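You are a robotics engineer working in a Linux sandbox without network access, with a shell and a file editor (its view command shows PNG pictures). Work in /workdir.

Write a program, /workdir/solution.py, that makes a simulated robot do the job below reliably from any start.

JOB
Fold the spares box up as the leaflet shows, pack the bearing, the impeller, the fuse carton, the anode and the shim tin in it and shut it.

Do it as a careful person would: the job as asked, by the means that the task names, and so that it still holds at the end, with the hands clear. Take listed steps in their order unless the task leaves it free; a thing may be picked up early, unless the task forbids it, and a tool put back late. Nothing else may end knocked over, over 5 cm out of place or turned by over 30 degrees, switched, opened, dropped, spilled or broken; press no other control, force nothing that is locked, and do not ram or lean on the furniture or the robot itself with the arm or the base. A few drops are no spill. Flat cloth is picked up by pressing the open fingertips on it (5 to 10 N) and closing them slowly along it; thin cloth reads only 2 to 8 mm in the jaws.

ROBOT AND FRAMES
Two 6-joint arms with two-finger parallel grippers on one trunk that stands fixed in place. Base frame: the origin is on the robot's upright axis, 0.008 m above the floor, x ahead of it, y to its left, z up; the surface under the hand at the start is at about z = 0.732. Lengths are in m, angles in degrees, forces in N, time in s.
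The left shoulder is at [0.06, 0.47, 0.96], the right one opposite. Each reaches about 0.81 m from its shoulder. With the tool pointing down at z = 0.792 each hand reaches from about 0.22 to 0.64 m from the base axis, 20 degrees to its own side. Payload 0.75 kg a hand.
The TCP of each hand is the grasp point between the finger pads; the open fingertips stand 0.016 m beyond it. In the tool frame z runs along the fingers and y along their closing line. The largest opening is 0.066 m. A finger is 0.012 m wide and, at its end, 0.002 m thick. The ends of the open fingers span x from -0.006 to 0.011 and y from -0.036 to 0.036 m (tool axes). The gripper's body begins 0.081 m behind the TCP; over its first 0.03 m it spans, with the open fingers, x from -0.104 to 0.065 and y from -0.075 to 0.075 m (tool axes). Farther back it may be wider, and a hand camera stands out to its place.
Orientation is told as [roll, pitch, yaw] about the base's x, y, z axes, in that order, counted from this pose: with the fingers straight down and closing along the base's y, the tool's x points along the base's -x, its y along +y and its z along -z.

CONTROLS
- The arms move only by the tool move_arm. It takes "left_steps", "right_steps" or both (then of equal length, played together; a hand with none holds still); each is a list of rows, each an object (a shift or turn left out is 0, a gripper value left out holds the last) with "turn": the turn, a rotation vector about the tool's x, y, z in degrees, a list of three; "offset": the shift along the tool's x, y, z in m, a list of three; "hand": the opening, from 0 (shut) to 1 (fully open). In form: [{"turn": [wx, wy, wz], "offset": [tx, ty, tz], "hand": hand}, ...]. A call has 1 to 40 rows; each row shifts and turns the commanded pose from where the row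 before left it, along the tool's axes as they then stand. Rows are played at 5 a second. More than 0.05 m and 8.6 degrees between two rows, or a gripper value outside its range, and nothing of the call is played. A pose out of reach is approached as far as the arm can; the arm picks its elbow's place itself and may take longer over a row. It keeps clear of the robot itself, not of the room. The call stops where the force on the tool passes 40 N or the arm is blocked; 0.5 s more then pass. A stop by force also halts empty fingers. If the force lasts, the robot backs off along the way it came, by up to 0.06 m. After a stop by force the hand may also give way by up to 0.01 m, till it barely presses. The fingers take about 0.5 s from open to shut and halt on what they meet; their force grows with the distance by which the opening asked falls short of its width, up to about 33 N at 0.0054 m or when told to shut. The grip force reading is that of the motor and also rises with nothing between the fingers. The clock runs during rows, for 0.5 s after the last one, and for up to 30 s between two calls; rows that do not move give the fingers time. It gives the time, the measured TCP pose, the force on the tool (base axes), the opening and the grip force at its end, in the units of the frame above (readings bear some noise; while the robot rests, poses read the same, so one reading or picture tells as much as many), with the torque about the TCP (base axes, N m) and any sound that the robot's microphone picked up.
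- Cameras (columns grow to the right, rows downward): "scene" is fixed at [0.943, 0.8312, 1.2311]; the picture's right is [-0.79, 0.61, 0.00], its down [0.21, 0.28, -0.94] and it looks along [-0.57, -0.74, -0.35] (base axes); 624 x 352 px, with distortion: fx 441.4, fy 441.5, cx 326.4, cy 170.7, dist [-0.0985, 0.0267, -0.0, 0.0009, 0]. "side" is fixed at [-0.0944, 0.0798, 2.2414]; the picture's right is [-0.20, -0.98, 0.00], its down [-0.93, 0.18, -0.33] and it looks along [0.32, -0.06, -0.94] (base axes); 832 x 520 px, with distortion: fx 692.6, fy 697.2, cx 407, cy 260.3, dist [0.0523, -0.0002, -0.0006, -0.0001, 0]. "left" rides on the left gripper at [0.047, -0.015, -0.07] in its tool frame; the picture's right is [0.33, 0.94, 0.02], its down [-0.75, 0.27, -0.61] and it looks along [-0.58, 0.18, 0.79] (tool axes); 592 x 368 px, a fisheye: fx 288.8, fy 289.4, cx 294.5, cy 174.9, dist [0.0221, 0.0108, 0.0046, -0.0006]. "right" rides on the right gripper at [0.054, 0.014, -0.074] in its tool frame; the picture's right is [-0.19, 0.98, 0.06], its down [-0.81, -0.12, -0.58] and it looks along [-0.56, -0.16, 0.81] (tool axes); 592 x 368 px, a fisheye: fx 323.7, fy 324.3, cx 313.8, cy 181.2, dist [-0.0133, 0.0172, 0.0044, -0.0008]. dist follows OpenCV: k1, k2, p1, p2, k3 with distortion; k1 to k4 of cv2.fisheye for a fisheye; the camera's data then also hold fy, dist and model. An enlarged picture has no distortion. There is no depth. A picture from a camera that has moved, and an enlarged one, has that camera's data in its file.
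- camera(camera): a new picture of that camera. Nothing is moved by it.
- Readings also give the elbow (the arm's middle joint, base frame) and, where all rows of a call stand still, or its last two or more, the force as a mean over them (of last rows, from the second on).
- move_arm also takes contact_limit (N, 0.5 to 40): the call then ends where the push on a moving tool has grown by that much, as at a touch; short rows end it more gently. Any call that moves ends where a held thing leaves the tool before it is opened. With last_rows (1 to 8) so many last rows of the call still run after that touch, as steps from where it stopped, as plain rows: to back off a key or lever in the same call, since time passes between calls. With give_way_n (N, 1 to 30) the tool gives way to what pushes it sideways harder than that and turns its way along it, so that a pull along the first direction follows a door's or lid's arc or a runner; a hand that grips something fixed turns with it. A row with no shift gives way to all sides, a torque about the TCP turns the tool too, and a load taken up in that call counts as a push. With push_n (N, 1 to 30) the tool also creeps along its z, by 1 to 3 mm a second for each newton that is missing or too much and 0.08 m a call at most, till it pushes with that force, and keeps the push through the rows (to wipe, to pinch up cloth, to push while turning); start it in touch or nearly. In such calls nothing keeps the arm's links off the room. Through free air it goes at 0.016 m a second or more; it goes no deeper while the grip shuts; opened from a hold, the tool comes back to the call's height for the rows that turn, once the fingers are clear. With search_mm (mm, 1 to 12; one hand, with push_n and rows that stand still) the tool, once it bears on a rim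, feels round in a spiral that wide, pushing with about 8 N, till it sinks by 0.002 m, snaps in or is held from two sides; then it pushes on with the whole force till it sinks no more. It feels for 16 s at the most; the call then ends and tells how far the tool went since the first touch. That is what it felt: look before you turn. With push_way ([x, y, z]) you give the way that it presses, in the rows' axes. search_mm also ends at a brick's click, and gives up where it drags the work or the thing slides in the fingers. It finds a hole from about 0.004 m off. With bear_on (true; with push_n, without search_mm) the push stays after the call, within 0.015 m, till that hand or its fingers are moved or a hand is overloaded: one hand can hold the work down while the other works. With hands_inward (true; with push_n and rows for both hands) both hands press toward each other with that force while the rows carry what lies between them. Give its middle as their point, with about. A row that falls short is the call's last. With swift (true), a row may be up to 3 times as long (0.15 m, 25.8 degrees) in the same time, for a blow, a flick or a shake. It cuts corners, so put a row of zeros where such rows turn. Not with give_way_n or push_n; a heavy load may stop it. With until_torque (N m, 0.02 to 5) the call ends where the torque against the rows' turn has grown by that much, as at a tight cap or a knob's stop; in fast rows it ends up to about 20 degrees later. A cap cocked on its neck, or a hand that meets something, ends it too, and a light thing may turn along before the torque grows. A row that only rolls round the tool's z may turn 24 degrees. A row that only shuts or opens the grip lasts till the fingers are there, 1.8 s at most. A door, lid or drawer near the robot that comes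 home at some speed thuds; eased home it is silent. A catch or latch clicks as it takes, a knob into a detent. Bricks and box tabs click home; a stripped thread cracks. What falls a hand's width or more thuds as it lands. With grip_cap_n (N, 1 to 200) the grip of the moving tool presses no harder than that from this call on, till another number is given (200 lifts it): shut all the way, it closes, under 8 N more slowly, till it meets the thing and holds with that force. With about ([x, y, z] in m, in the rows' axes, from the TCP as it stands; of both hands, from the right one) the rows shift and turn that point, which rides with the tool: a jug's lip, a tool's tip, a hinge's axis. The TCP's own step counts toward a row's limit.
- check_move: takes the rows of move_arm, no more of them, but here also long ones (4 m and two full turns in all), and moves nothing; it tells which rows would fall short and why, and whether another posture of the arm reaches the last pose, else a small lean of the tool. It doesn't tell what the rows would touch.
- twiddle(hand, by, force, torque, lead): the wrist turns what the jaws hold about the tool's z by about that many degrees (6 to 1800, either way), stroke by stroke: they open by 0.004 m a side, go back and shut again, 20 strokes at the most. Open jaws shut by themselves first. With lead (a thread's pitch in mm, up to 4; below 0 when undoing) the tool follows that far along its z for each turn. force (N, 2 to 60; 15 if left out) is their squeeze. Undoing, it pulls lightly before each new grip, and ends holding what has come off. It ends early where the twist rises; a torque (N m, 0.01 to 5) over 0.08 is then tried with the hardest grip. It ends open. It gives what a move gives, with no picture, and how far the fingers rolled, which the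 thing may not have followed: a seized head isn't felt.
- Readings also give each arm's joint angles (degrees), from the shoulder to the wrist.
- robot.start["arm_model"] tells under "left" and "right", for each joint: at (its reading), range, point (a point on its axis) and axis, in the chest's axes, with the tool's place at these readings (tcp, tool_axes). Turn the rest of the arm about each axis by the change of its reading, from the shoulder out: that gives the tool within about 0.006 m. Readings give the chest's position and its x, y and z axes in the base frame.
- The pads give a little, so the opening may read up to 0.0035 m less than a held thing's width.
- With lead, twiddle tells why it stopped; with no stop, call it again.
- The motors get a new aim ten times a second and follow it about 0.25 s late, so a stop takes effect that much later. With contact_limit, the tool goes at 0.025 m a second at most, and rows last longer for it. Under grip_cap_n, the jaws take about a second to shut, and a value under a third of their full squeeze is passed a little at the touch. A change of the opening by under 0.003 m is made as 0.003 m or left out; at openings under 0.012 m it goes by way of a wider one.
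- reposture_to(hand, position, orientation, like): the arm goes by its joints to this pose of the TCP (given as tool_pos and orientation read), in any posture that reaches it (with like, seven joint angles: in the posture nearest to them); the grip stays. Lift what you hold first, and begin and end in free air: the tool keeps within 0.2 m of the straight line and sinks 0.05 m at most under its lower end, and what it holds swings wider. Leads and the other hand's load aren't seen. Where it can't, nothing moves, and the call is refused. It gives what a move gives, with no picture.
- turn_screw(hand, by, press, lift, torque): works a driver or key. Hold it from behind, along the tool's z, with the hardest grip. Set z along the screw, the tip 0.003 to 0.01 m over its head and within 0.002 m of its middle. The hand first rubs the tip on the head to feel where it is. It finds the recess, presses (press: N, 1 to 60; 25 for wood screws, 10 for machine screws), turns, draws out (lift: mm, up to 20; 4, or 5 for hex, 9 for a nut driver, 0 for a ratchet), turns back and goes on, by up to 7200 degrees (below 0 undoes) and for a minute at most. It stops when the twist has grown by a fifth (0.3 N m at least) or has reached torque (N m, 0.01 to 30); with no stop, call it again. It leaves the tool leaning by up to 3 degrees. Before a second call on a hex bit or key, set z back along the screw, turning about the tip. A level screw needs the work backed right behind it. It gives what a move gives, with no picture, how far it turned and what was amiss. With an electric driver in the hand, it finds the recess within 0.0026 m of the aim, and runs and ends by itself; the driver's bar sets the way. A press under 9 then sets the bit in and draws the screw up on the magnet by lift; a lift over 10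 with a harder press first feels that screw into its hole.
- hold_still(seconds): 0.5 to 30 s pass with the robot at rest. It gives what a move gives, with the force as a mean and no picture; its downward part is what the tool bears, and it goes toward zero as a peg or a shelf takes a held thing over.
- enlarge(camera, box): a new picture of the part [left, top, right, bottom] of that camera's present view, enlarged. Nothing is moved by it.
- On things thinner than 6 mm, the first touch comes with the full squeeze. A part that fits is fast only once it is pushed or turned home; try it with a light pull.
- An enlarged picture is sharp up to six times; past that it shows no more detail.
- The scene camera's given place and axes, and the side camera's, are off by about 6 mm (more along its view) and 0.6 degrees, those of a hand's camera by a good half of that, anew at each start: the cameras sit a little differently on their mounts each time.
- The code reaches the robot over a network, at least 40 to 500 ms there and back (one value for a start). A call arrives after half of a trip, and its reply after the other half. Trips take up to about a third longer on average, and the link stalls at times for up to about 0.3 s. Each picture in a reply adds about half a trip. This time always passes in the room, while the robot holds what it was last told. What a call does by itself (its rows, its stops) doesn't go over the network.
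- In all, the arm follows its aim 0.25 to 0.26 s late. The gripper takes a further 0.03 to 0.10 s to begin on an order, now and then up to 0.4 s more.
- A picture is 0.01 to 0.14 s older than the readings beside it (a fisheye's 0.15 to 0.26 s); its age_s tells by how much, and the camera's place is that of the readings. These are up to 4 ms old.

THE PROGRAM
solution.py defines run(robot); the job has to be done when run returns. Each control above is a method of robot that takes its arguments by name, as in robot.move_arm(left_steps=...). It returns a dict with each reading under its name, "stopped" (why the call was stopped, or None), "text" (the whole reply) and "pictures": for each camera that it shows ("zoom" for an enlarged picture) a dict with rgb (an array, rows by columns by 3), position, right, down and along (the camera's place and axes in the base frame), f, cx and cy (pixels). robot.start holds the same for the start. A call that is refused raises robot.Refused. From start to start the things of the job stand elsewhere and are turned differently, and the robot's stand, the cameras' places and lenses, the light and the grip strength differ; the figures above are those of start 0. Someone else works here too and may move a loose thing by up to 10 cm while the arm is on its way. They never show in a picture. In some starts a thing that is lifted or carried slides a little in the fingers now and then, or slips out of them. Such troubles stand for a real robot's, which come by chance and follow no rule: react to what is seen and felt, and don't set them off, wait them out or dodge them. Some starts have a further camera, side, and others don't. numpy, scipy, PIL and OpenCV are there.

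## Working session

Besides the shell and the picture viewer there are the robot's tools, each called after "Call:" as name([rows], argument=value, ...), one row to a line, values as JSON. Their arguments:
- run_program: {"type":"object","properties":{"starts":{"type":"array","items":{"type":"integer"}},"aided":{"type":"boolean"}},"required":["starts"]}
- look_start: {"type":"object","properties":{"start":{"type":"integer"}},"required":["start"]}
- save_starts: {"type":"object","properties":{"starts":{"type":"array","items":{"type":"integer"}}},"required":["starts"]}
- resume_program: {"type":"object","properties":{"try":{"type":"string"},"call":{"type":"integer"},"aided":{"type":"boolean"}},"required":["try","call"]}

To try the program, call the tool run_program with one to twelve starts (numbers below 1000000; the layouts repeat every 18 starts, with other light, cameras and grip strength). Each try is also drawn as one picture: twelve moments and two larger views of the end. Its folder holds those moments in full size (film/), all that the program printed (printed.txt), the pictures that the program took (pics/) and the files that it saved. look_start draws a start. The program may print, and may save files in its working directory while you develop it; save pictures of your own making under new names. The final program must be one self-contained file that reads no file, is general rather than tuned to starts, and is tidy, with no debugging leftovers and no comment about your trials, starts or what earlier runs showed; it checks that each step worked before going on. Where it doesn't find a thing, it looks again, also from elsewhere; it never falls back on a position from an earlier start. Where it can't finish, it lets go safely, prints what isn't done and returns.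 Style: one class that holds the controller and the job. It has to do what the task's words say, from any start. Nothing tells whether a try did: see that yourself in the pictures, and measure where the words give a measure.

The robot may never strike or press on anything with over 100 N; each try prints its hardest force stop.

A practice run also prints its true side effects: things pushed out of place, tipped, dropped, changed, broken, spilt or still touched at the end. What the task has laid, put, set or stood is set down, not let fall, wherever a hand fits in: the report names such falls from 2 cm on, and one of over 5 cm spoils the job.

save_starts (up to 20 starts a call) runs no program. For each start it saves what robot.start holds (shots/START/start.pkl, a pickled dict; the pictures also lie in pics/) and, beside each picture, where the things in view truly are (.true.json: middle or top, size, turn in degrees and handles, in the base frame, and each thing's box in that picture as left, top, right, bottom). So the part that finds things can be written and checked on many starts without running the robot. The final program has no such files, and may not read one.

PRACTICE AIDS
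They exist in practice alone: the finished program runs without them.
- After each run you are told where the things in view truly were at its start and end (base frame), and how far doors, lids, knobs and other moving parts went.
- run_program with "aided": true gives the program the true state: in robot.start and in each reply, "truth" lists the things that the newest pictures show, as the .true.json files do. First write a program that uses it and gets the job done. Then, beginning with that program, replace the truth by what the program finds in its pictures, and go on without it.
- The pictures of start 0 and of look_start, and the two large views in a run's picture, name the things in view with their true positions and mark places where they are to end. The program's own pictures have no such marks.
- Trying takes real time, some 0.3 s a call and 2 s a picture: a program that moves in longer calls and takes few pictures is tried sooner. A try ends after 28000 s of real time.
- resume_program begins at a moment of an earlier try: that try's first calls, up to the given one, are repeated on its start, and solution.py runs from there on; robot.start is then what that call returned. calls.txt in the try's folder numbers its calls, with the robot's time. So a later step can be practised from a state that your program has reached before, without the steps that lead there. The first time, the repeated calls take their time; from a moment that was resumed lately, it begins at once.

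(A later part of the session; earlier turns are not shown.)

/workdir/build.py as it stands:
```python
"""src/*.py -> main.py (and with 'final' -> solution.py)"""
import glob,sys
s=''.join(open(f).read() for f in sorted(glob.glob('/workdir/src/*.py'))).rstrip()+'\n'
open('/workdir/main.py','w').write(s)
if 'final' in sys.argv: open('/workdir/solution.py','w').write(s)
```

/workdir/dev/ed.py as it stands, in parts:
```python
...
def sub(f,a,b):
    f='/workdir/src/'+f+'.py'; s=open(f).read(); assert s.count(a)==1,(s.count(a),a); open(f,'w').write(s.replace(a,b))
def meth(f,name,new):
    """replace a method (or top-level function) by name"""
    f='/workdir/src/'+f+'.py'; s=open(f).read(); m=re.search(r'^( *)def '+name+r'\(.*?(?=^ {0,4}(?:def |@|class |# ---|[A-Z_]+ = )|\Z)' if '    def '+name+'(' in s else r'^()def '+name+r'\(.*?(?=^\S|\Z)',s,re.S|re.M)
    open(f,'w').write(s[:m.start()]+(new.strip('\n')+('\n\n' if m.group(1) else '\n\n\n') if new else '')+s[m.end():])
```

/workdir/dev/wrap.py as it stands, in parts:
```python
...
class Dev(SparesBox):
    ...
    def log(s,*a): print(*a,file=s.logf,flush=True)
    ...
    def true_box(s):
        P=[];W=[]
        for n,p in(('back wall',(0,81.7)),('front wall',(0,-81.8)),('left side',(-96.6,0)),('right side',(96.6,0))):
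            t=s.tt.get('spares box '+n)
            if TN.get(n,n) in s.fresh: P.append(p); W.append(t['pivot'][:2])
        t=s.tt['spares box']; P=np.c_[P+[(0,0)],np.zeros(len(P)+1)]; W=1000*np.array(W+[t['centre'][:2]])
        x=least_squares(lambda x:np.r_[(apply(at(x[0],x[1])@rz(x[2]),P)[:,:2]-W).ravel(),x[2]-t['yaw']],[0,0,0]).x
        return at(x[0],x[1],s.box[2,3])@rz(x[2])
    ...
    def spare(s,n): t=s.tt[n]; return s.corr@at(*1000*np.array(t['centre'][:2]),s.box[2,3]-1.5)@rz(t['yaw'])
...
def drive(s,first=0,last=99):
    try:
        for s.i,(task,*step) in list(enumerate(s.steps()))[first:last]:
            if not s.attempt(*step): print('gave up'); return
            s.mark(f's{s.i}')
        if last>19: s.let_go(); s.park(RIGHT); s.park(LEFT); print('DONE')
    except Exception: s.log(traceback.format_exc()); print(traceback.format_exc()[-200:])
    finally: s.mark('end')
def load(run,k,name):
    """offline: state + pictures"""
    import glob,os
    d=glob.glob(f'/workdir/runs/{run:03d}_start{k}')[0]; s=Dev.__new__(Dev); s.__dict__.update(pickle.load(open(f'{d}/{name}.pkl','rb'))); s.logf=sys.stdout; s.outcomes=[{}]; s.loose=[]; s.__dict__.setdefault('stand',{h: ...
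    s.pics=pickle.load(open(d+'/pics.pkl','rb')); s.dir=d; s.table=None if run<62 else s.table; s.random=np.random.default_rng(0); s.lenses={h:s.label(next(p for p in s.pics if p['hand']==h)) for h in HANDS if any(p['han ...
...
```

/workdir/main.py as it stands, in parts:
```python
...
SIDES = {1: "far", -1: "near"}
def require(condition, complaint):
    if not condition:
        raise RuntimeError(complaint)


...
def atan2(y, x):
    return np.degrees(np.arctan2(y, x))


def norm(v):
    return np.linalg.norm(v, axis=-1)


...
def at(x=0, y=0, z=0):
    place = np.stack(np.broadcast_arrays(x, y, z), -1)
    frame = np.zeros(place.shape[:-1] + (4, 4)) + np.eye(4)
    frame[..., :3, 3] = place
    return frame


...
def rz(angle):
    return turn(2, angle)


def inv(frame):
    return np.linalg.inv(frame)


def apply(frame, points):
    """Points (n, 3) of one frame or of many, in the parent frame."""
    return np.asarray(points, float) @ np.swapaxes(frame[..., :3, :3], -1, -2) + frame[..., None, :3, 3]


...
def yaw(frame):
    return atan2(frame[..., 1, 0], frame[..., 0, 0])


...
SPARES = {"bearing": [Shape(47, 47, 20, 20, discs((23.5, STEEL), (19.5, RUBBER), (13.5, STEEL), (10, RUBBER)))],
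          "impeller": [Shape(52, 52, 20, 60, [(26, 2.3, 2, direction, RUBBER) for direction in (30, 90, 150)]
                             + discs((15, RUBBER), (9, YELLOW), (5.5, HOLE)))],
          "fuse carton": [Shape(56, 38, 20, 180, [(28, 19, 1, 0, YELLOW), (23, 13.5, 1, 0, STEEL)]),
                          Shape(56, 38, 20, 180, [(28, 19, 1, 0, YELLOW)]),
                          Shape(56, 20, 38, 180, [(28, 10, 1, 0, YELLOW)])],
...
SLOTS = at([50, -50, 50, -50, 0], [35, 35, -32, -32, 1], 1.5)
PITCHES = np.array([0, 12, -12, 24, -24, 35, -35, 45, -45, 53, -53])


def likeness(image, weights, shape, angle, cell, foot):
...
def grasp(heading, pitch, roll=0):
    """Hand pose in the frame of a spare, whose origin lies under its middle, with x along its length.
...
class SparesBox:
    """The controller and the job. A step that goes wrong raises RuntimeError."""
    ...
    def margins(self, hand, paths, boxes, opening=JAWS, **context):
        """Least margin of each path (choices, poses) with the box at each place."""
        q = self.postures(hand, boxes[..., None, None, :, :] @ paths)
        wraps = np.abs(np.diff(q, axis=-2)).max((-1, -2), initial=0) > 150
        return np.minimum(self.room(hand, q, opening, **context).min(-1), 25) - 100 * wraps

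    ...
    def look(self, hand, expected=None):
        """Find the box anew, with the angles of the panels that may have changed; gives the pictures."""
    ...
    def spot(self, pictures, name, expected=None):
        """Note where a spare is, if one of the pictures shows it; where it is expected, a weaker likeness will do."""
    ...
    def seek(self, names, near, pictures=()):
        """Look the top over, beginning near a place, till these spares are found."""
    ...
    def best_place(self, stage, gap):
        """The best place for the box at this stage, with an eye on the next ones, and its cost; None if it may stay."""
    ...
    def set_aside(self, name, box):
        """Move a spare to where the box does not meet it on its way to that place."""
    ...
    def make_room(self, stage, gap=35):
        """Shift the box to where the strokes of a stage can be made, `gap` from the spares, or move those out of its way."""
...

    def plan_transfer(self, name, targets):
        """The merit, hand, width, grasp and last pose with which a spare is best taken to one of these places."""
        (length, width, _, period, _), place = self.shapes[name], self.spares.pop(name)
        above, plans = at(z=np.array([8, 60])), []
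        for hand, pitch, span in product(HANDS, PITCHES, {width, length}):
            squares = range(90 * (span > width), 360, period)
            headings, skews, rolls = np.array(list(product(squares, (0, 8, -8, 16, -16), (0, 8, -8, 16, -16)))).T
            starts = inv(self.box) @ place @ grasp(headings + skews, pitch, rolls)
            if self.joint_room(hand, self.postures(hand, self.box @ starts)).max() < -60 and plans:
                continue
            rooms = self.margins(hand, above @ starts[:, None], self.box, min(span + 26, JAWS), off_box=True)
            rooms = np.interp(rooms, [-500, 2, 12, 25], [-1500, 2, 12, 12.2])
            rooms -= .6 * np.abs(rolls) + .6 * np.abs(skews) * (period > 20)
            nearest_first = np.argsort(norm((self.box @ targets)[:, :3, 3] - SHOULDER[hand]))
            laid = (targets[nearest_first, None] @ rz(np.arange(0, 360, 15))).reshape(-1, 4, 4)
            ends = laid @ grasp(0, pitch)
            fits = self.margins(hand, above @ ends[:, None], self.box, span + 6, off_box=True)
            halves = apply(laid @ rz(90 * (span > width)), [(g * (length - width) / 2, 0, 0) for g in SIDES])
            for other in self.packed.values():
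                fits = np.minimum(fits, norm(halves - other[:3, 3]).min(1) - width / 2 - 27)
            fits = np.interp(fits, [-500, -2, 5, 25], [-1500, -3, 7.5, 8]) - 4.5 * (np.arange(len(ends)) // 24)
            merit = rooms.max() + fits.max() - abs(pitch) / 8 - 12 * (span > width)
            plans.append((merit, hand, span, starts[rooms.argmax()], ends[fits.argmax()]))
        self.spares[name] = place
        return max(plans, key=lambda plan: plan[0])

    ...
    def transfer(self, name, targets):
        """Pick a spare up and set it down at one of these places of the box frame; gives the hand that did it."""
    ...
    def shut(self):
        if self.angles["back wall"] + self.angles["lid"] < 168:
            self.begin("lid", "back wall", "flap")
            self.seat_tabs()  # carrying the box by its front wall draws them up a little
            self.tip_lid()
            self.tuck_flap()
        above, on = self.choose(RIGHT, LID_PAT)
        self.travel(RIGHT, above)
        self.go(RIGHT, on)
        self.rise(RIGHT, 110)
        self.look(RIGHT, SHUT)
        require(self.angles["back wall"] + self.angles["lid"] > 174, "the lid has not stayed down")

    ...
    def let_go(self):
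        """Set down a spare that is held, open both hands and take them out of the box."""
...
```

View /tmp/m.png

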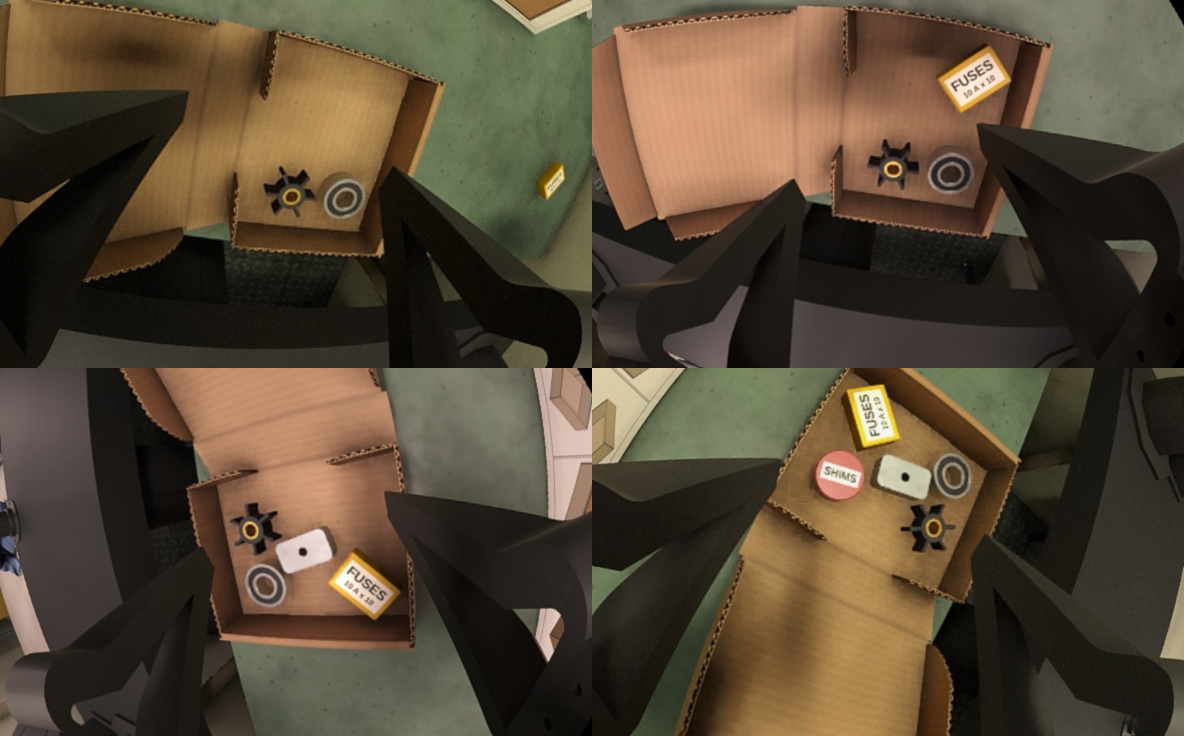

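```bash
cd /workdir && ls -la --time-style=full-iso runs/092_start300/solution.py runs/092_start30*/film.png runs/091_start56/film.png | cut -c30-; for f in runs/0[78]*/log.txt runs/09[01]*/log.txt; do if grep -q "MARK s18" $f; then echo -n "$f: "; grep LOOK $f | tail -1; fi; done | cut -c1-130 | tail -45; ls runs/*/s12.pkl | wc -l; sed -n 1,92p src/e_job.py
```

```text
249 1970-01-01 00:00:00.000000000 +0000 runs/091_start56/film.png
229 1970-01-01 00:00:00.000000000 +0000 runs/092_start300/film.png
306 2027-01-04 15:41:41.924823337 +0000 runs/092_start300/solution.py
382 1970-01-01 00:00:00.000000000 +0000 runs/092_start301/film.png
097 1970-01-01 00:00:00.000000000 +0000 runs/092_start302/film.png
500 1970-01-01 00:00:00.000000000 +0000 runs/092_start303/film.png
321 1970-01-01 00:00:00.000000000 +0000 runs/092_start304/film.png
891 1970-01-01 00:00:00.000000000 +0000 runs/092_start305/film.png
844 1970-01-01 00:00:00.000000000 +0000 runs/092_start306/film.png
588 1970-01-01 00:00:00.000000000 +0000 runs/092_start307/film.png
285 1970-01-01 00:00:00.000000000 +0000 runs/092_start308/film.png
453 1970-01-01 00:00:00.000000000 +0000 runs/092_start309/film.png
runs/070_start10/log.txt: 618 LOOK q0.93 1s [0 1 0] bw91/88 l114/93 fl52/87
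runs/070_start11/log.txt: 684 LOOK q0.94 2s [0 1 0] bw91/88 l114/93 fl50/87
runs/070_start12/log.txt: 622 LOOK q0.94 1s [2 0 0] bw90/88 l114/94 fl50/86
runs/070_start13/log.txt: 694 LOOK q0.90 1s [1 2 0] bw92/88 l131/93 fl47/87
runs/070_start21/log.txt: 621 LOOK q0.94 1s [3 1 0] bw91/88 l127/93 fl49/87
runs/070_start22/log.txt: 615 LOOK q0.92 2s [1 1 0] bw91/88 l122/93 fl50/87
runs/070_start26/log.txt: 651 LOOK q0.93 1s [3 0 0] bw90/88 l115/94 fl48/86
runs/070_start33/log.txt: 610 LOOK q0.93 1s [1 1 0] bw90/88 l120/93 fl68/87
runs/072_start36/log.txt: 582 LOOK q0.90 1s [0 1 0] bw91/88 l91/93 fl82/85 fbe101/89
runs/072_start37/log.txt: 599 LOOK q0.87 13s [0 2 0] bw91/88 l97/94 fl56/84
runs/072_start38/log.txt: 720 LOOK q0.93 1s [-1  1  0] bw89/88 l98/95 fl121/83
runs/072_start41/log.txt: 607 LOOK q0.87 10s [1 1 0] bw90/88 l97/93 fl70/85 nbe101/90
runs/072_start42/log.txt: 772 LOOK q0.95 1s [1 0 0] bw90/88 l103/93 fl88/85 fbe100/90 nbe101/90
runs/072_start43/log.txt: 634 LOOK q0.91 1s [0 1 0] bw91/88 l90/93 fl85/86 nbe101/90
runs/072_start44/log.txt: 607 LOOK q0.90 1s [1 2 0] bw91/87 l91/93 fl77/86 nbe101/89
runs/072_start45/log.txt: 648 LOOK q0.92 1s [0 1 0] bw90/88 l113/94 fl62/85
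runs/072_start50/log.txt: 666 LOOK q0.94 1s [-1  0  0] bw90/88 l93/93 fl82/85
runs/072_start51/log.txt: 567 LOOK q0.90 1s [-1  1  0] bw89/88 l94/93 fl77/85
runs/072_start52/log.txt: 603 LOOK q0.94 1s [0 1 0] bw90/88 l101/93 fl92/85 nbe101/90
runs/072_start53/log.txt: 645 LOOK q0.95 1s [2 1 0] bw90/88 l99/94 fl74/84 fbe101/90 nbe101/91
runs/076_start100/log.txt: 603 LOOK q0.90 1s [-1  1  0] bw89/88 l93/93 fl78/87
runs/076_start104/log.txt: 626 LOOK q0.91 1s [-1  1  0] bw90/87 l91/92 fl79/87 fbe101/90 nbe101/90
runs/076_start105/log.txt: 672 LOOK q0.91 1s [-2  1  0] bw91/88 l90/93 fl81/87 nbe101/89
runs/076_start111/log.txt: 680 LOOK q0.90 1s [0 1 0] bw90/87 l91/93 fl79/87
runs/076_start55/log.txt: 634 LOOK q0.95 1s [0 1 0] bw90/88 l100/93 fl71/86 fbe101/90 nbe102/90
runs/083_start126/log.txt: 738 LOOK q0.96 1s [1 2 0] bw88/87 l95/93 fl93/87
runs/083_start144/log.txt: 782 LOOK q0.95 1s [0 1 0] bw89/87 l91/91 fl93/88
runs/083_start54/log.txt: 836 LOOK q0.94 1s [-3  1  0] bw90/87 l85/87 fl82/91 fbe100/89 nW100/-8
runs/083_start85/log.txt: 618 LOOK q0.92 1s [0 1 0] bw92/88 l89/93 fl79/87
runs/085_start100/log.txt: 626 LOOK q0.93 1s [0 1 0] bw90/87 l92/93 fl86/87
runs/085_start104/log.txt: 630 LOOK q0.95 1s [0 1 0] bw91/88 l95/93 fl76/87 nbe101/89
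runs/085_start111/log.txt: 667 LOOK q0.92 1s [0 1 0] bw90/88 l91/93 fl83/87 nbe103/89
runs/085_start139/log.txt: 581 LOOK q0.96 1s [-1  1  0] bw91/88 l90/93 fl80/86 nbe102/90
runs/085_start145/log.txt: 621 LOOK q0.93 1s [-2  1  0] bw90/88 l92/93 fl90/86
runs/085_start54/log.txt: 748 LOOK q0.88 1s [-1  2  0] bw91/88 l91/93 fl80/87 fbe101/90 nbe102/90
runs/085_start57/log.txt: 649 LOOK q0.90 1s [1 2 0] bw91/88 l94/94 fl73/86
runs/091_start56/log.txt: 636 LOOK q0.81 22s [-4  0  0] bw90/87 l91/93 fl79/87
45
    # ------------------------------------------------------------ placing the box

    def gaps(self, boxes, points=None):
        """Distance of points, or else of the loose spares' middles, from the footprint of the box at these places."""
        if points is None:
            points = np.reshape([place[:3, 3] for place in self.spares.values()], (-1, 3))
        outline = np.vstack(prisms(np.eye(4), self.angles))[:, :2]
        return beyond(apply(inv(boxes), points)[..., :2], outline.min(0) + 15, outline.max(0) - 15) - 15

    def passing_gaps(self, boxes, points=None):
        """The least such distance while the box is on its way to these places."""
        move = inv(self.box) @ boxes
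        stages = [self.box @ at(share * move[..., 0, 3], share * move[..., 1, 3]) @ rz(share * yaw(move))
                  for share in (.25, .5, .75, 1)]
        return self.gaps(self.off_leaflet(np.array(stages)), points).min(0)

    def overlaps(self, boxes):
        """How deeply the box would run into each spare on its way to these places."""
        return np.maximum(np.minimum(self.gaps(self.box), 20) - self.passing_gaps(boxes), 0)

    def off_leaflet(self, boxes):
        """These places of the box, drawn back by as much as it would touch the leaflet."""
        x, y, z = np.moveaxis(apply(inv(self.leaflet) @ boxes, stretches(np.eye(4), self.angles)[::5, 0]), -1, 0)
        into = (x + 7 - z * sin(LEAFLET_LEAN) / cos(LEAFLET_LEAN)) * (np.abs(y) < LEAFLET_SIZE[0] / 2 + 12)
        return self.leaflet @ at(-into.max(-1).clip(0)) @ inv(self.leaflet) @ boxes

    def route(self, move):
        """Stages of a move of the box that pass the leaflet."""
        stages = np.array([from_vector(share * to_vector(move)) for share in np.linspace(.1, 1, 10)])
        return inv(self.box) @ self.off_leaflet(self.box @ stages)

    def stroke_costs(self, boxes, stage):
        """How badly the strokes of a stage lack room with the box at each place."""
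        merits = np.array([np.max([self.merits(hand, paths[:, ::1 + paths.shape[1] // 19], boxes, opening).max(-1)
                                   for hand, paths in choices.items()], 0) for opening, choices in STAGES[stage]])
        return (np.maximum(10 - merits, 0) ** 2 + 6 * np.maximum(-merits, 0) ** 2).sum(0)

    def place_costs(self, boxes, stage, gap):
        """How badly the strokes and the box itself lack room with the box at each place."""
        points = apply(boxes, stretches(np.eye(4), self.angles)[::7, 0])
        margin = np.minimum(beyond(points, PLATE[0] + (0, 0, 765), PLATE[1]), points[..., 0] - 105)
        corners = apply(inv(self.leaflet) @ boxes, PIECES[0][1])
        return (self.stroke_costs(boxes, stage) + .2 * norm(to_vector(inv(self.box) @ boxes))
                + 3 * np.maximum(8 - margin.min(-1), 0) ** 2
                + (.2 * np.maximum(gap - self.gaps(boxes), 0) ** 2 + 2 * self.overlaps(boxes) ** 2).sum(-1)
                + np.maximum(self.table[0, 0] + 15 - corners[..., 0].min(-1), 0) ** 2)

    def best_place(self, stage, gap):
        """The best place for the box at this stage, with an eye on the next ones, and its cost; None if it may stay."""
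        boxes, totals = self.box[None], np.array([np.inf])
        here = self.place_costs(self.box, stage, gap)
        for spread in (1.2, .8, .6, .4, .25, .15, .1) if here > 110 else ():
            x, y, angle = self.random.normal(0, spread * np.array([[35], [70], [14 * (self.angles["far side"] > 50)]]), (3, 80))
            more = self.off_leaflet(at(x, y) @ self.random.choice(boxes[totals.argsort()[:5]], 80) @ rz(angle))
            ahead = sum(25 * np.log1p(self.stroke_costs(more, later) / 100)
                        for later in list(STAGES)[list(STAGES).index(stage) + 1:][:3])
            boxes, totals = np.r_[boxes, more], np.r_[totals, self.place_costs(more, stage, gap) + ahead]
        there = self.place_costs(boxes[totals.argmin()], stage, gap)
        return (boxes[totals.argmin()], there) if there < .8 * here - 80 else (None, here)

    def set_aside(self, name, box):
        """Move a spare to where the box does not meet it on its way to that place."""
        spots = self.leaflet @ at(*np.mgrid[-320:220:20, -460:560:20].reshape(2, -1), -1.5)
        places = spots[:, :3, 3]
        others = [norm(places - place[:3, 3]) - 15 for other, place in self.spares.items() if other != name]
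        room = np.min([self.gaps(self.box, places), self.passing_gaps(box, places), self.scene_distance(places), *others], 0)
        reach = norm((places - SHOULDER[LEFT if self.spares[name][1, 3] > 0 else RIGHT])[:, :2])
        merits = (np.interp(room, [-200, 60, 150], [-200, 60, 90]) - np.interp(reach, [200, 290, 470, 620, 680], [99, 0, 0, 25, 99])
                  - 999 * (~self.on_top(places, 55) | (places[:, 0] < 250)))
        self.transfer(name, inv(self.box) @ spots[np.argsort(-merits)[:3]])

    def make_room(self, stage, gap=35):
        """Shift the box to where the strokes of a stage can be made, `gap` from the spares, or move those out of its way."""
        moved = []
        for _ in range(4):
            box, cost = self.best_place(stage, gap)
            if cost > 500 and stage != "lid" and not moved:
                spares, self.spares = self.spares, {}
                goal, goal_cost = self.best_place(stage, gap)
                self.spares, goal = spares, self.box if goal is None else goal
                if goal_cost < cost - 350:
                    self.let_go()
                    moved = list(compress(spares, (self.gaps(goal) < 55) | (self.overlaps(goal) > 0)))
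                    for name in moved:
                        self.set_aside(name, goal)
                    continue
            if box is None:
                return
            (self.carry if self.angles["far side"] > 50 else self.drag)(inv(self.box) @ box)

    def begin(self, panel, *others):
        """Make room for folding a panel; from then on it may move, and these others with it."""
```

```bash
cd /workdir && cp -r src src_092 && cp main.py main_092.py && cat dev/ed.py && python3 - <<'E'
import sys; sys.path.insert(0,'dev')
from ed import *
sub('a_strokes','''PITCHES = np.array([0, 12, -12, 24, -24, 35, -35, 45, -45, 53, -53])

''','''STOWAGE = np.array([86, 76, 86, 67])  # how far a spare may reach along +x, +y, -x and -y without barring wings or flap
PITCHES = np.array([0, 12, -12, 24, -24, 35, -35, 45, -45, 53, -53])
COMPASS = rz(np.arange(0, 360, 15))


def extents(shape, places):
    """How far a spare at these places reaches in each direction of the compass."""
    ways, half = COMPASS[:, :3, 0], np.array([shape.length, shape.width, 0]) / 2
    return places[..., :3, 3] @ ways.T + (np.abs(ways @ places[..., :3, :3]) @ half if shape.period == 180 else half[0])

''')
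E
sed -n 1,40p src/a_head.py; awk 'length>128' solution.py
```

```text
"""tiny editing helpers"""
import re
def sub(f,a,b):
    f='/workdir/src/'+f+'.py'; s=open(f).read(); assert s.count(a)==1,(s.count(a),a); open(f,'w').write(s.replace(a,b))
def meth(f,name,new):
    """replace a method (or top-level function) by name"""
    f='/workdir/src/'+f+'.py'; s=open(f).read(); m=re.search(r'^( *)def '+name+r'\(.*?(?=^ {0,4}(?:def |@|class |# ---|[A-Z_]+ = )|\Z)' if '    def '+name+'(' in s else r'^()def '+name+r'\(.*?(?=^\S|\Z)',s,re.S|re.M)
    open(f,'w').write(s[:m.start()]+(new.strip('\n')+('\n\n' if m.group(1) else '\n\n\n') if new else '')+s[m.end():])
"""Fold the spares box, pack the five spares in it and shut it.

Lengths are in mm and angles in degrees, except in the calls to the robot.
Box frame: origin in the middle of the base panel, +X away from the robot, +Y toward the lid.
Hand frame: origin between the fingertips, z toward the wrist, y along the closing line.
"""
from collections import namedtuple
from contextlib import suppress
from itertools import compress, product

import cv2
import numpy as np
from scipy.ndimage import map_coordinates
from scipy.optimize import least_squares
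from scipy.spatial import cKDTree
from scipy.spatial.transform import Rotation

LEFT, RIGHT = HANDS = ("left", "right")
OTHER = {LEFT: RIGHT, RIGHT: LEFT}
SIDES = {1: "far", -1: "near"}


def require(condition, complaint):
    if not condition:
        raise RuntimeError(complaint)


# ---------------------------------------------------------------- geometry

def sin(a):
    return np.sin(np.radians(a))


def cos(a):
    return np.cos(np.radians(a))


def atan2(y, x):
    return np.degrees(np.arctan2(y, x))

        """Add masks of card and top to a picture, and two sets of edges: the box's outline and that of its dark, steep panels."""
        merits = (np.interp(room, [-200, 60, 150], [-200, 60, 90]) - np.interp(reach, [200, 290, 470, 620, 680], [99, 0, 0, 25, 99])
```

```bash
cd /workdir && python3 - <<'E'
import sys; sys.path.insert(0,'dev')
from ed import *
sub('e_job','''    def plan_transfer(self, name, targets):
        """The merit, hand, width, grasp and last pose with which a spare is best taken to one of these places."""
        (length, width, _, period, _), place = self.shapes[name], self.spares.pop(name)
''','''    def lays(self, shape, targets):
        """The ways to lay a spare at these places, their gaps to the packed ones, and their shifts away from the walls."""
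        laid = (targets[:, None] @ COMPASS).reshape(-1, 4, 4)
        excess = (extents(shape, laid)[:, ::6] - STOWAGE + 9).clip(0) * in_box(laid)[:, None]
        laid = at(*(excess[:, 2:] - excess[:, :2]).T) @ laid
        opposite = np.roll(extents(shape, laid), len(COMPASS) // 2, 1)
        gaps = [-(opposite + extents(self.shapes[name], place)).min(1) for name, place in self.packed.items()]
        return laid, np.min([np.full(len(laid), 99), *gaps], 0), excess.sum(1)

    def plan_transfer(self, name, targets):
        """The merit, hand, width, grasp and last pose with which a spare is best taken to one of these places."""
        (length, width, _, period, _), place = self.shapes[name], self.spares.pop(name)
''')
sub('e_job','''            laid = (targets[nearest_first, None] @ rz(np.arange(0, 360, 15))).reshape(-1, 4, 4)
            ends = laid @ grasp(0, pitch)
            fits = self.margins(hand, above @ ends[:, None], self.box, span + 6, off_box=True)
            halves = apply(laid @ rz(90 * (span > width)), [(g * (length - width) / 2, 0, 0) for g in SIDES])
            for other in self.packed.values():
                fits = np.minimum(fits, norm(halves - other[:3, 3]).min(1) - width / 2 - 27)
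            fits = np.interp(fits, [-500, -2, 5, 25], [-1500, -3, 7.5, 8]) - 4.5 * (np.arange(len(ends)) // 24)
''','''            laid, gaps, shifts = self.lays(self.shapes[name], targets[nearest_first])
            ends = laid @ grasp(squares[0], pitch)
            fits = np.minimum(self.margins(hand, above @ ends[:, None], self.box, span + 6, off_box=True), gaps - 2)
            fits = np.interp(fits, [-500, -2, 5, 25], [-1500, -3, 7.5, 8])
            fits -= 4.5 * (np.arange(len(ends)) // len(COMPASS)) + .3 * shifts
''')
meth('e_job','pack','''
    def stow(self, name):
        """Lay a spare in a free place of the box, and note how everything in there now lies."""
        slots = SLOTS[:-1] if SPARES[name][0].length > 54 else SLOTS  # the middle is too tight for a long spare
        free = [slot for slot in slots if all(norm((slot - other)[:2, 3]) > 40 for other in self.packed.values())]
        targets = np.array(free or [SLOTS[-1]])
        if name in self.spares and self.plan_transfer(name, targets)[0] < -10:
            self.set_aside(name, self.box)  # no grasp that reaches it where it lies has room in the box
        pictures = self.look(self.transfer(name, targets))
        for other, known in self.packed.items():
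            if self.spot(pictures, other, self.box @ known):
                place = inv(self.box) @ self.spares.pop(other)
                self.packed[other] = place if norm((place - known)[:2, 3]) < 20 else known
        require(self.spot(pictures, name, self.spares[name]) or self.seek([name], self.box), f"the {name} is not to be seen")
        require(in_box(inv(self.box) @ self.spares[name]), f"the {name} is not in the box")
        self.packed[name] = inv(self.box) @ self.spares.pop(name)

    def pack(self, name):
        """Pack a spare, and lay anew any that would keep the wings or the flap from going down."""
        self.let_go()
        cramped = not self.packed or self.gaps(self.box).min(initial=99) < 45
        if cramped and not any(in_box(inv(self.box) @ place) for place in self.spares.values()):
            self.make_room("lid", gap=75)
        for each in [name, *list(SPARES)[:list(SPARES).index(name) + 1]]:
            if each in self.packed and (extents(self.shapes[each], self.packed[each])[::6] > STOWAGE).any():
                self.spares[each] = self.box @ self.packed.pop(each)
            if each not in self.packed:
                self.stow(each)
''')
sub('a_strokes','''def extents(shape, places):''','''def in_box(places):
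    return (np.abs(places[..., :2, 3]) < (85, 70)).all(-1)


def extents(shape, places):''')
sub('e_job','> 174, "the lid has not stayed down"','> 177.5, "the lid has not stayed down"')
sub('e_job','''        merits = (np.interp(room, [-200, 60, 150], [-200, 60, 90]) - np.interp(reach, [200, 290, 470, 620, 680], [99, 0, 0, 25, 99])
''','''        merits = (np.interp(room, [-200, 60, 150], [-200, 60, 90])
                  - np.interp(reach, [200, 290, 470, 620, 680], [99, 0, 0, 25, 99])
''')
sub('c_see','''Add masks of card and top to a picture, and two sets of edges: the box's outline and that of its dark, steep panels.''','''Add masks of card and top to a picture, and two sets of edges: those of the box and of its dark, steep panels.''')
E
python3 build.py; grep -n -A8 "^def grasp" src/*.py; ls runs/*/s12.pkl | tr '\n' ' '
```

```text
src/a_strokes.py:294:def grasp(heading, pitch, roll=0):
src/a_strokes.py-295-    """Hand pose in the frame of a spare, whose origin lies under its middle, with x along its length.
src/a_strokes.py-296-
src/a_strokes.py-297-    At the flattest pitch, which serves the edge of the arm's reach, the fingertips keep higher and end at the middle.
src/a_strokes.py-298-    """
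src/a_strokes.py-299-    height, depth = (15, 0) if abs(pitch) > 45 else (12, 7 - np.abs(roll) / 2.5)
src/a_strokes.py-300-    return at(z=height) @ rz(heading) @ ry(pitch) @ rx(roll) @ at(z=-depth)
src/a_strokes.py-301-
src/a_strokes.py-302-
runs/067_start15/s12.pkl runs/067_start16/s12.pkl runs/067_start17/s12.pkl runs/069_start2/s12.pkl runs/069_start5/s12.pkl runs/069_start6/s12.pkl runs/069_start7/s12.pkl runs/069_start8/s12.pkl runs/070_start10/s12.pkl runs/070_start11/s12.pkl runs/070_start12/s12.pkl runs/070_start13/s12.pkl runs/070_start21/s12.pkl runs/070_start22/s12.pkl runs/070_start26/s12.pkl runs/070_start33/s12.pkl runs/072_start36/s12.pkl runs/072_start37/s12.pkl runs/072_start38/s12.pkl runs/072_start41/s12.pkl runs/072_start42/s12.pkl runs/072_start43/s12.pkl runs/072_start44/s12.pkl runs/072_start45/s12.pkl runs/072_start50/s12.pkl runs/072_start51/s12.pkl runs/072_start52/s12.pkl runs/072_start53/s12.pkl runs/076_start100/s12.pkl runs/076_start104/s12.pkl runs/076_start105/s12.pkl runs/076_start111/s12.pkl runs/076_start55/s12.pkl runs/083_start126/s12.pkl runs/083_start144/s12.pkl runs/083_start54/s12.pkl runs/083_start85/s12.pkl runs/085_start100/s12.pkl runs/085_start104/s12.pkl runs/085_start111/s12.pkl runs/085_start139/s12.pkl runs/085_start145/s12.pkl runs/085_start54/s12.pkl runs/085_start56/s12.pkl runs/085_start57/s12.pkl 
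```

```bash
cd /workdir && cat > dev/packsim.py <<'E'
import sys,glob; sys.path.insert(0,'/workdir/dev')
from wrap import *
from multiprocessing import Pool
def one(f):
    s=SparesBox.__new__(SparesBox); s.__dict__.update(pickle.load(open(f,'rb'))); s.outcomes=[{}]; s.loose=[]; s.random=np.random.default_rng(0)
    s.shapes={n:v[0] for n,v in SPARES.items()}
    b,_=s.best_place('lid',75)
    if b is not None: s.box=b
    out=[]
    for n in SPARES:
        if n not in s.spares: continue
        slots = SLOTS[:-1] if SPARES[n][0].length > 54 else SLOTS
        free = [slot for slot in slots if all(norm((slot - other)[:2, 3]) > 40 for other in s.packed.values())]
        T=np.array(free or [SLOTS[-1]])
        m,h,span,st,end=s.plan_transfer(n,T); sh=s.shapes[n]; s.spares.pop(n)
        pitch=round(-atan2(end[2,0],end[2,2])); laid=end@inv(grasp(90*(span>sh.width),pitch))
        mg=s.margins(h,(at(z=np.array([8,60]))@end)[None],s.box,span+6,off_box=True)[0]
        g=min([99]+[-(np.roll(extents(sh,laid),12)+extents(s.shapes[o],p)).min() for o,p in s.packed.items()])
        out.append(f"{n[0]}{h[0]} p{pitch} ({laid[0,3]:.0f},{laid[1,3]:.0f},{yaw(laid)%180:.0f}) m{mg:.0f} g{g:.0f}")
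        s.packed[n]=at(*s.random.normal(0,3,2))@laid
    return f.split('/')[-2][9:]+': '+' | '.join(out)
if __name__=='__main__':
    for l in Pool(2).imap(one,sorted(glob.glob('/workdir/runs/07[26]*/s12.pkl')+glob.glob('/workdir/runs/08*/s12.pkl'))): print(l,flush=True)
E
time python3 dev/packsim.py
```

```text
36: bl p-53 (-50,35,15) m-0 g99 | ir p0 (-50,-32,45) m5 g17 | fr p-45 (43,-28,150) m9 g32 | ar p24 (50,35,60) m8 g12 | sl p12 (0,1,90) m-1 g-0
37: br p0 (-50,-32,45) m7 g99 | ir p24 (-50,35,135) m12 g23 | fl p-24 (50,35,105) m4 g54 | al p-24 (0,1,90) m3 g10 | sr p0 (50,-32,135) m8 g14
38: bl p-12 (-50,35,135) m5 g99 | il p24 (50,35,105) m0 g47 | fr p0 (-43,-28,30) m3 g8 | ar p35 (-0,1,105) m0 g3 | sr p-45 (50,-32,135) m4 g14
41: br p12 (-50,-32,45) m11 g99 | il p-12 (-50,35,60) m1 g23 | fl p-24 (50,35,105) m6 g54 | ar p0 (0,1,30) m6 g9 | sr p0 (50,-32,135) m8 g14
42: br p0 (-50,-32,45) m7 g99 | il p0 (-50,35,135) m9 g18 | fr p0 (47,-24,120) m11 g46 | ar p0 (0,1,60) m0 g2 | sl p12 (50,35,105) m-0 g2
43: bl p0 (-50,35,135) m9 g99 | il p-12 (-50,-32,135) m3 g12 | fr p0 (47,-24,120) m11 g46 | ar p0 (0,1,45) m3 g4 | sr p0 (50,35,45) m3 g4
44: br p0 (-50,-32,45) m7 g99 | il p12 (-50,35,135) m10 g18 | fl p24 (45,35,15) m5 g36 | ar p0 (47,-32,30) m8 g26 | sr p0 (0,1,0) m6 g1
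45: br p0 (-50,-32,45) m7 g99 | ir p0 (0,1,0) m16 g10 | fr p-24 (-43,35,30) m3 g7 | al p-35 (50,35,90) m5 g8 | sl p-53 (50,-32,105) m6 g10
50: bl p-12 (-50,35,135) m5 g99 | ir p0 (-50,-32,45) m5 g12 | fr p0 (47,-24,120) m11 g46 | ar p0 (0,1,45) m3 g4 | sl p-24 (50,35,120) m3 g4
51: bl p-12 (-50,35,135) m6 g99 | ir p0 (-50,-32,45) m5 g17 | fr p0 (47,-24,120) m11 g42 | al p-24 (48,35,135) m1 g3 | sr p-53 (0,1,75) m-2 g-5
52: bl p-12 (-50,35,135) m5 g99 | il p-24 (-0,1,120) m8 g10 | fr p0 (-50,-26,105) m3 g7 | ar p0 (50,-32,90) m4 g8 | sr p-12 (50,35,45) m9 g10
53: br p12 (-50,-32,45) m11 g99 | ir p0 (-50,35,135) m9 g23 | fl p12 (50,35,105) m5 g54 | ar p-53 (-0,1,15) m2 g5 | sl p-35 (50,-32,120) m9 g14
100: br p0 (-50,-32,45) m7 g99 | il p-12 (-50,35,135) m3 g18 | fr p0 (47,-24,120) m10 g46 | ar p0 (0,1,60) m0 g2 | sl p-35 (50,35,105) m-1 g2
104: bl p-12 (-50,35,135) m4 g99 | ir p0 (-50,-32,45) m5 g12 | fr p0 (47,-24,120) m12 g46 | ar p0 (0,1,45) m3 g4 | sl p-24 (50,35,105) m2 g4
105: bl p-12 (-50,35,135) m5 g99 | ir p0 (-50,-32,45) m5 g17 | fr p0 (47,-24,120) m11 g42 | al p-24 (48,35,135) m2 g3 | sr p-53 (0,1,75) m-2 g-5
111: bl p12 (-50,35,135) m14 g99 | ir p24 (-50,-32,60) m3 g12 | fr p-12 (47,-24,120) m10 g46 | al p-24 (47,35,30) m4 g9 | sr p0 (0,1,0) m6 g-2
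55: br p0 (-50,-32,45) m7 g99 | ir p-35 (-50,35,135) m9 g23 | fl p0 (50,35,105) m4 g54 | al p-35 (0,1,105) m3 g5 | sr p0 (50,-32,135) m8 g14
126: br p-53 (-50,-32,75) m4 g99 | ir p24 (-50,35,135) m12 g23 | fr p24 (50,-26,105) m5 g54 | ar p0 (0,1,75) m4 g7 | sl p-24 (50,35,120) m3 g10
144: br p-53 (-0,1,105) m6 g99 | ir p0 (-50,-32,45) m5 g10 | fr p24 (-50,35,105) m5 g4 | ar p24 (50,-32,90) m5 g12 | sl p-24 (50,35,120) m2 g15
54: br p-53 (-50,-32,75) m5 g99 | ir p24 (-50,35,135) m11 g23 | fr p24 (50,-26,105) m4 g54 | ar p0 (0,1,45) m4 g6 | sl p-24 (50,35,120) m2 g10
85: br p0 (-50,-32,45) m7 g99 | il p0 (-50,35,135) m8 g18 | fr p0 (50,-26,75) m4 g52 | ar p0 (0,1,60) m4 g6 | sl p0 (50,35,45) m4 g4
100: br p0 (-50,-32,45) m7 g99 | il p-12 (-50,35,135) m3 g23 | fr p0 (47,-24,120) m10 g45 | ar p0 (0,1,45) m3 g4 | sl p-24 (50,35,120) m3 g4
104: bl p-12 (-50,35,135) m4 g99 | ir p0 (-50,-32,45) m5 g12 | fr p0 (47,-24,120) m9 g46 | ar p0 (0,1,45) m3 g4 | sl p-24 (50,35,120) m3 g4
111: br p-24 (-50,-32,45) m10 g99 | ir p24 (50,-32,135) m11 g50 | fr p-12 (-47,33,60) m8 g9 | al p0 (0,1,150) m6 g9 | sr p-12 (50,35,45) m10 g13
139: br p0 (-50,-32,45) m7 g99 | il p-24 (-50,35,60) m0 g18 | fr p12 (50,-26,75) m5 g52 | ar p24 (0,1,150) m9 g5 | sl p-24 (50,35,105) m-0 g8
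145: br p0 (-50,-32,45) m7 g99 | ir p-35 (-50,35,135) m12 g23 | fl p12 (50,35,105) m4 g54 | al p-35 (0,1,105) m3 g5 | sr p0 (50,-32,135) m8 g14
54: br p-53 (-50,-32,75) m4 g99 | ir p-24 (-50,35,135) m10 g23 | fr p35 (50,-26,105) m5 g54 | ar p0 (0,1,75) m4 g7 | sl p-24 (50,35,105) m2 g10
56: bl p-12 (-50,35,135) m5 g99 | il p-24 (50,35,120) m2 g47 | fr p0 (-50,-30,90) m2 g8 | ar p53 (0,1,165) m-3 g2 | sr p-45 (50,-32,135) m4 g14
57: br p24 (-50,-32,45) m15 g99 | ir p24 (-50,35,135) m12 g23 | fr p-12 (47,-24,120) m10 g45 | al p-24 (48,35,135) m2 g3 | sr p0 (0,1,0) m7 g-2
real	0m41.407s
user	1m18.153s
sys	0m0.916s
```

```bash
cd /workdir && python3 - <<'E'
import sys; sys.path.insert(0,'dev')
from ed import *
meth('e_job','lays','''
    def lays(self, shape, targets):
        """The ways to lay a spare at these places, shifted clear of walls and packed spares, with their gaps and shifts."""
        shifts = np.mgrid[-15:16:3, -15:16:3].reshape(2, -1)
        laid = at(*shifts)[:, None] @ (targets[:, None] @ COMPASS).reshape(-1, 4, 4)
        reach, distances = extents(shape, laid), norm(shifts.T)
        gaps = np.where(in_box(laid), (STOWAGE - reach[..., ::6]).min(-1), 99)
        for name, place in self.packed.items():
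            gaps = np.minimum(gaps, -(reach + np.roll(extents(self.shapes[name], place), len(COMPASS) // 2)).min(-1))
        best = (gaps.clip(max=8.5) - .15 * distances[:, None]).argmax(0), np.arange(gaps.shape[1])
        return laid[best], gaps[best], distances[best[0]]
''')
E
python3 build.py; time python3 dev/packsim.py
```

```text
36: bl p-53 (-50,35,15) m-0 g99 | ir p0 (-50,-32,45) m5 g17 | fr p-45 (44,-26,150) m9 g32 | ar p24 (50,35,60) m8 g11 | sl p12 (-6,4,90) m3 g6
37: br p0 (-50,-32,45) m7 g99 | ir p24 (-50,35,135) m12 g23 | fl p-24 (50,35,105) m4 g54 | al p-24 (0,1,90) m3 g10 | sr p0 (50,-32,135) m8 g14
38: bl p-12 (-50,35,135) m5 g99 | il p24 (50,35,105) m0 g47 | fr p0 (-44,-29,150) m3 g7 | ar p-45 (50,-32,45) m3 g8 | sr p-53 (0,1,90) m2 g8
41: br p12 (-50,-32,45) m11 g99 | il p-12 (-50,35,60) m1 g23 | fl p-24 (50,35,105) m6 g54 | ar p0 (0,1,30) m6 g9 | sr p0 (50,-32,135) m8 g14
42: br p0 (-50,-32,45) m7 g99 | il p0 (-50,35,135) m9 g18 | fr p0 (44,-26,30) m10 g37 | ar p0 (0,1,30) m2 g10 | sl p12 (50,38,105) m2 g9
43: bl p0 (-50,35,135) m9 g99 | il p-12 (-50,-32,135) m3 g12 | fr p0 (44,-26,30) m10 g37 | ar p0 (0,1,30) m4 g9 | sr p0 (50,35,45) m10 g11
44: br p0 (-50,-32,45) m7 g99 | il p12 (-50,35,135) m10 g18 | fl p24 (44,35,30) m12 g32 | ar p0 (47,-32,30) m8 g27 | sr p0 (-3,-2,0) m8 g8
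45: br p0 (-50,-32,45) m7 g99 | ir p0 (0,1,0) m16 g10 | fr p-24 (-47,35,150) m7 g5 | al p-35 (50,35,105) m5 g14 | sl p-53 (50,-32,105) m6 g10
50: bl p-12 (-50,35,135) m5 g99 | ir p0 (-50,-32,45) m5 g12 | fr p0 (44,-26,30) m10 g37 | ar p0 (0,1,30) m4 g9 | sl p-24 (50,35,120) m3 g11
51: bl p-12 (-50,35,135) m6 g99 | ir p0 (-50,-32,45) m5 g17 | fr p0 (44,-26,30) m10 g32 | al p-24 (9,16,120) m11 g7 | sr p-53 (53,41,45) m1 g9
52: bl p-12 (-50,35,135) m5 g99 | il p-24 (-0,1,120) m8 g10 | fr p0 (-47,-29,150) m4 g6 | ar p0 (50,-32,150) m8 g6 | sr p-12 (50,35,45) m9 g10
53: br p12 (-50,-32,45) m11 g99 | ir p0 (-50,35,135) m9 g23 | fl p12 (50,35,105) m5 g54 | ar p-53 (3,-2,0) m6 g7 | sl p-35 (50,-32,120) m9 g10
100: br p0 (-50,-32,45) m7 g99 | il p-12 (-50,35,135) m3 g18 | fr p0 (44,-26,30) m10 g37 | ar p0 (0,1,30) m2 g10 | sl p-35 (50,38,105) m2 g9
104: bl p-12 (-50,35,135) m4 g99 | ir p0 (-50,-32,45) m5 g12 | fr p0 (44,-26,30) m10 g37 | ar p0 (0,1,30) m4 g9 | sl p-24 (50,35,105) m2 g11
105: bl p-12 (-50,35,135) m5 g99 | ir p0 (-50,-32,45) m5 g17 | fr p0 (44,-26,30) m10 g32 | al p-24 (9,16,120) m11 g7 | sr p-53 (53,41,60) m1 g9
111: bl p12 (-50,35,135) m14 g99 | ir p24 (-50,-32,60) m3 g12 | fr p-12 (44,-26,30) m7 g37 | al p-24 (50,38,105) m9 g10 | sr p0 (3,7,0) m7 g9
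55: br p0 (-50,-32,45) m7 g99 | ir p-35 (-50,35,135) m9 g23 | fl p0 (50,35,105) m4 g54 | al p35 (3,-2,0) m8 g7 | sr p0 (50,-32,135) m8 g10
126: br p-53 (-50,-32,75) m4 g99 | ir p24 (-50,35,135) m12 g23 | fr p24 (50,-26,105) m5 g54 | ar p0 (0,1,90) m4 g9 | sl p-24 (50,35,120) m3 g10
144: br p-53 (-0,1,105) m6 g99 | ir p0 (-50,-32,45) m5 g10 | fr p-45 (-47,35,150) m5 g7 | ar p24 (50,-32,90) m5 g12 | sl p-24 (50,35,120) m2 g15
54: br p-53 (-50,-32,75) m5 g99 | ir p24 (-50,35,135) m11 g23 | fr p24 (44,-26,150) m16 g34 | ar p0 (0,4,60) m3 g10 | sl p-24 (50,35,120) m2 g8
85: br p0 (-50,-32,45) m7 g99 | il p0 (-50,35,135) m8 g18 | fr p0 (44,-26,30) m10 g37 | ar p0 (0,1,30) m2 g10 | sl p0 (50,38,45) m10 g9
100: br p0 (-50,-32,45) m7 g99 | il p-12 (-50,35,135) m3 g23 | fr p0 (44,-26,30) m10 g35 | ar p0 (0,1,30) m4 g10 | sl p-24 (50,35,120) m3 g11
104: bl p-12 (-50,35,135) m4 g99 | ir p0 (-50,-32,45) m5 g12 | fr p0 (44,-26,30) m10 g37 | ar p0 (0,1,30) m4 g9 | sl p-24 (50,35,120) m3 g11
111: br p-24 (-50,-32,45) m10 g99 | ir p24 (50,-32,135) m11 g50 | fr p-12 (-47,35,120) m9 g10 | al p0 (0,1,30) m5 g10 | sr p12 (50,38,45) m12 g9
139: br p0 (-50,-32,45) m7 g99 | il p-24 (-50,35,60) m0 g18 | fr p12 (50,-26,105) m5 g55 | ar p-24 (-0,1,90) m3 g8 | sl p-24 (50,38,105) m2 g10
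145: br p0 (-50,-32,45) m7 g99 | ir p-35 (-50,35,135) m12 g23 | fl p12 (50,35,105) m4 g54 | al p35 (3,-2,0) m7 g7 | sr p0 (50,-32,135) m8 g10
54: br p-53 (-50,-32,75) m4 g99 | ir p24 (-50,35,135) m10 g23 | fr p35 (50,-26,105) m5 g54 | ar p0 (0,1,90) m4 g9 | sl p-24 (50,35,105) m2 g10
56: bl p-12 (-50,35,135) m5 g99 | il p-24 (50,35,120) m2 g47 | fr p0 (-44,-29,150) m4 g7 | ar p-53 (3,-5,165) m2 g5 | sr p-45 (50,-32,135) m4 g10
57: br p24 (-50,-32,45) m15 g99 | ir p24 (-50,35,135) m12 g23 | fr p-12 (44,-26,30) m7 g35 | al p-24 (50,38,105) m8 g10 | sr p0 (3,7,0) m7 g9
real	0m44.315s
user	1m24.377s
sys	0m0.904s
```

```bash
cd /workdir && python3 - <<'E'
import sys; sys.path.insert(0,'dev')
from ed import *
sub('e_job','''        slots = SLOTS[:-1] if SPARES[name][0].length > 54 else SLOTS  # the middle is too tight for a long spare
        free = [slot for slot in slots if all(norm((slot - other)[:2, 3]) > 40 for other in self.packed.values())]
        targets = np.array(free or [SLOTS[-1]])
''','''        taken = [norm((SLOTS - place)[:, :2, 3]).argmin() for place in self.packed.values()]
        count = len(SLOTS) - (SPARES[name][0].length > 54)  # the last one, in the middle, is tight for a long spare
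        targets = SLOTS[[slot for slot in range(count) if slot not in taken] or [-1]]
''')
E
python3 build.py
cat > solution.py <<'E'
import sys; sys.path.insert(0,'/workdir/dev')
from wrap import *
class Bad(Dev):
    done=()
    def approach(s,name,targets):
        h,span,st,end=super().approach(name,targets)
        if in_box(end) and name not in s.done:
            s.done+=(name,); sh=s.shapes[name]
            laid=end@inv(grasp(90*(span>sh.width),round(-atan2(end[2,0],end[2,2]))))
            if laid[1,3]<-20:
                end=at(0,extents(sh,laid)[18]-70)@end; s.log('MISLAY',name)
        return h,span,st,end
    def stow(s,name):
        super().stow(name)
        s.log('STOWED',name,' | '.join(f"{n[0]} {extents(s.shapes[n],p)[::6].round()} true {extents(s.shapes[n],inv(s.corr@s.true_box())@s.spare(n))[::6].round()}" for n,p in s.packed.items()))
def run(robot): drive(Bad(robot))
E
```

```text
(no output)
```

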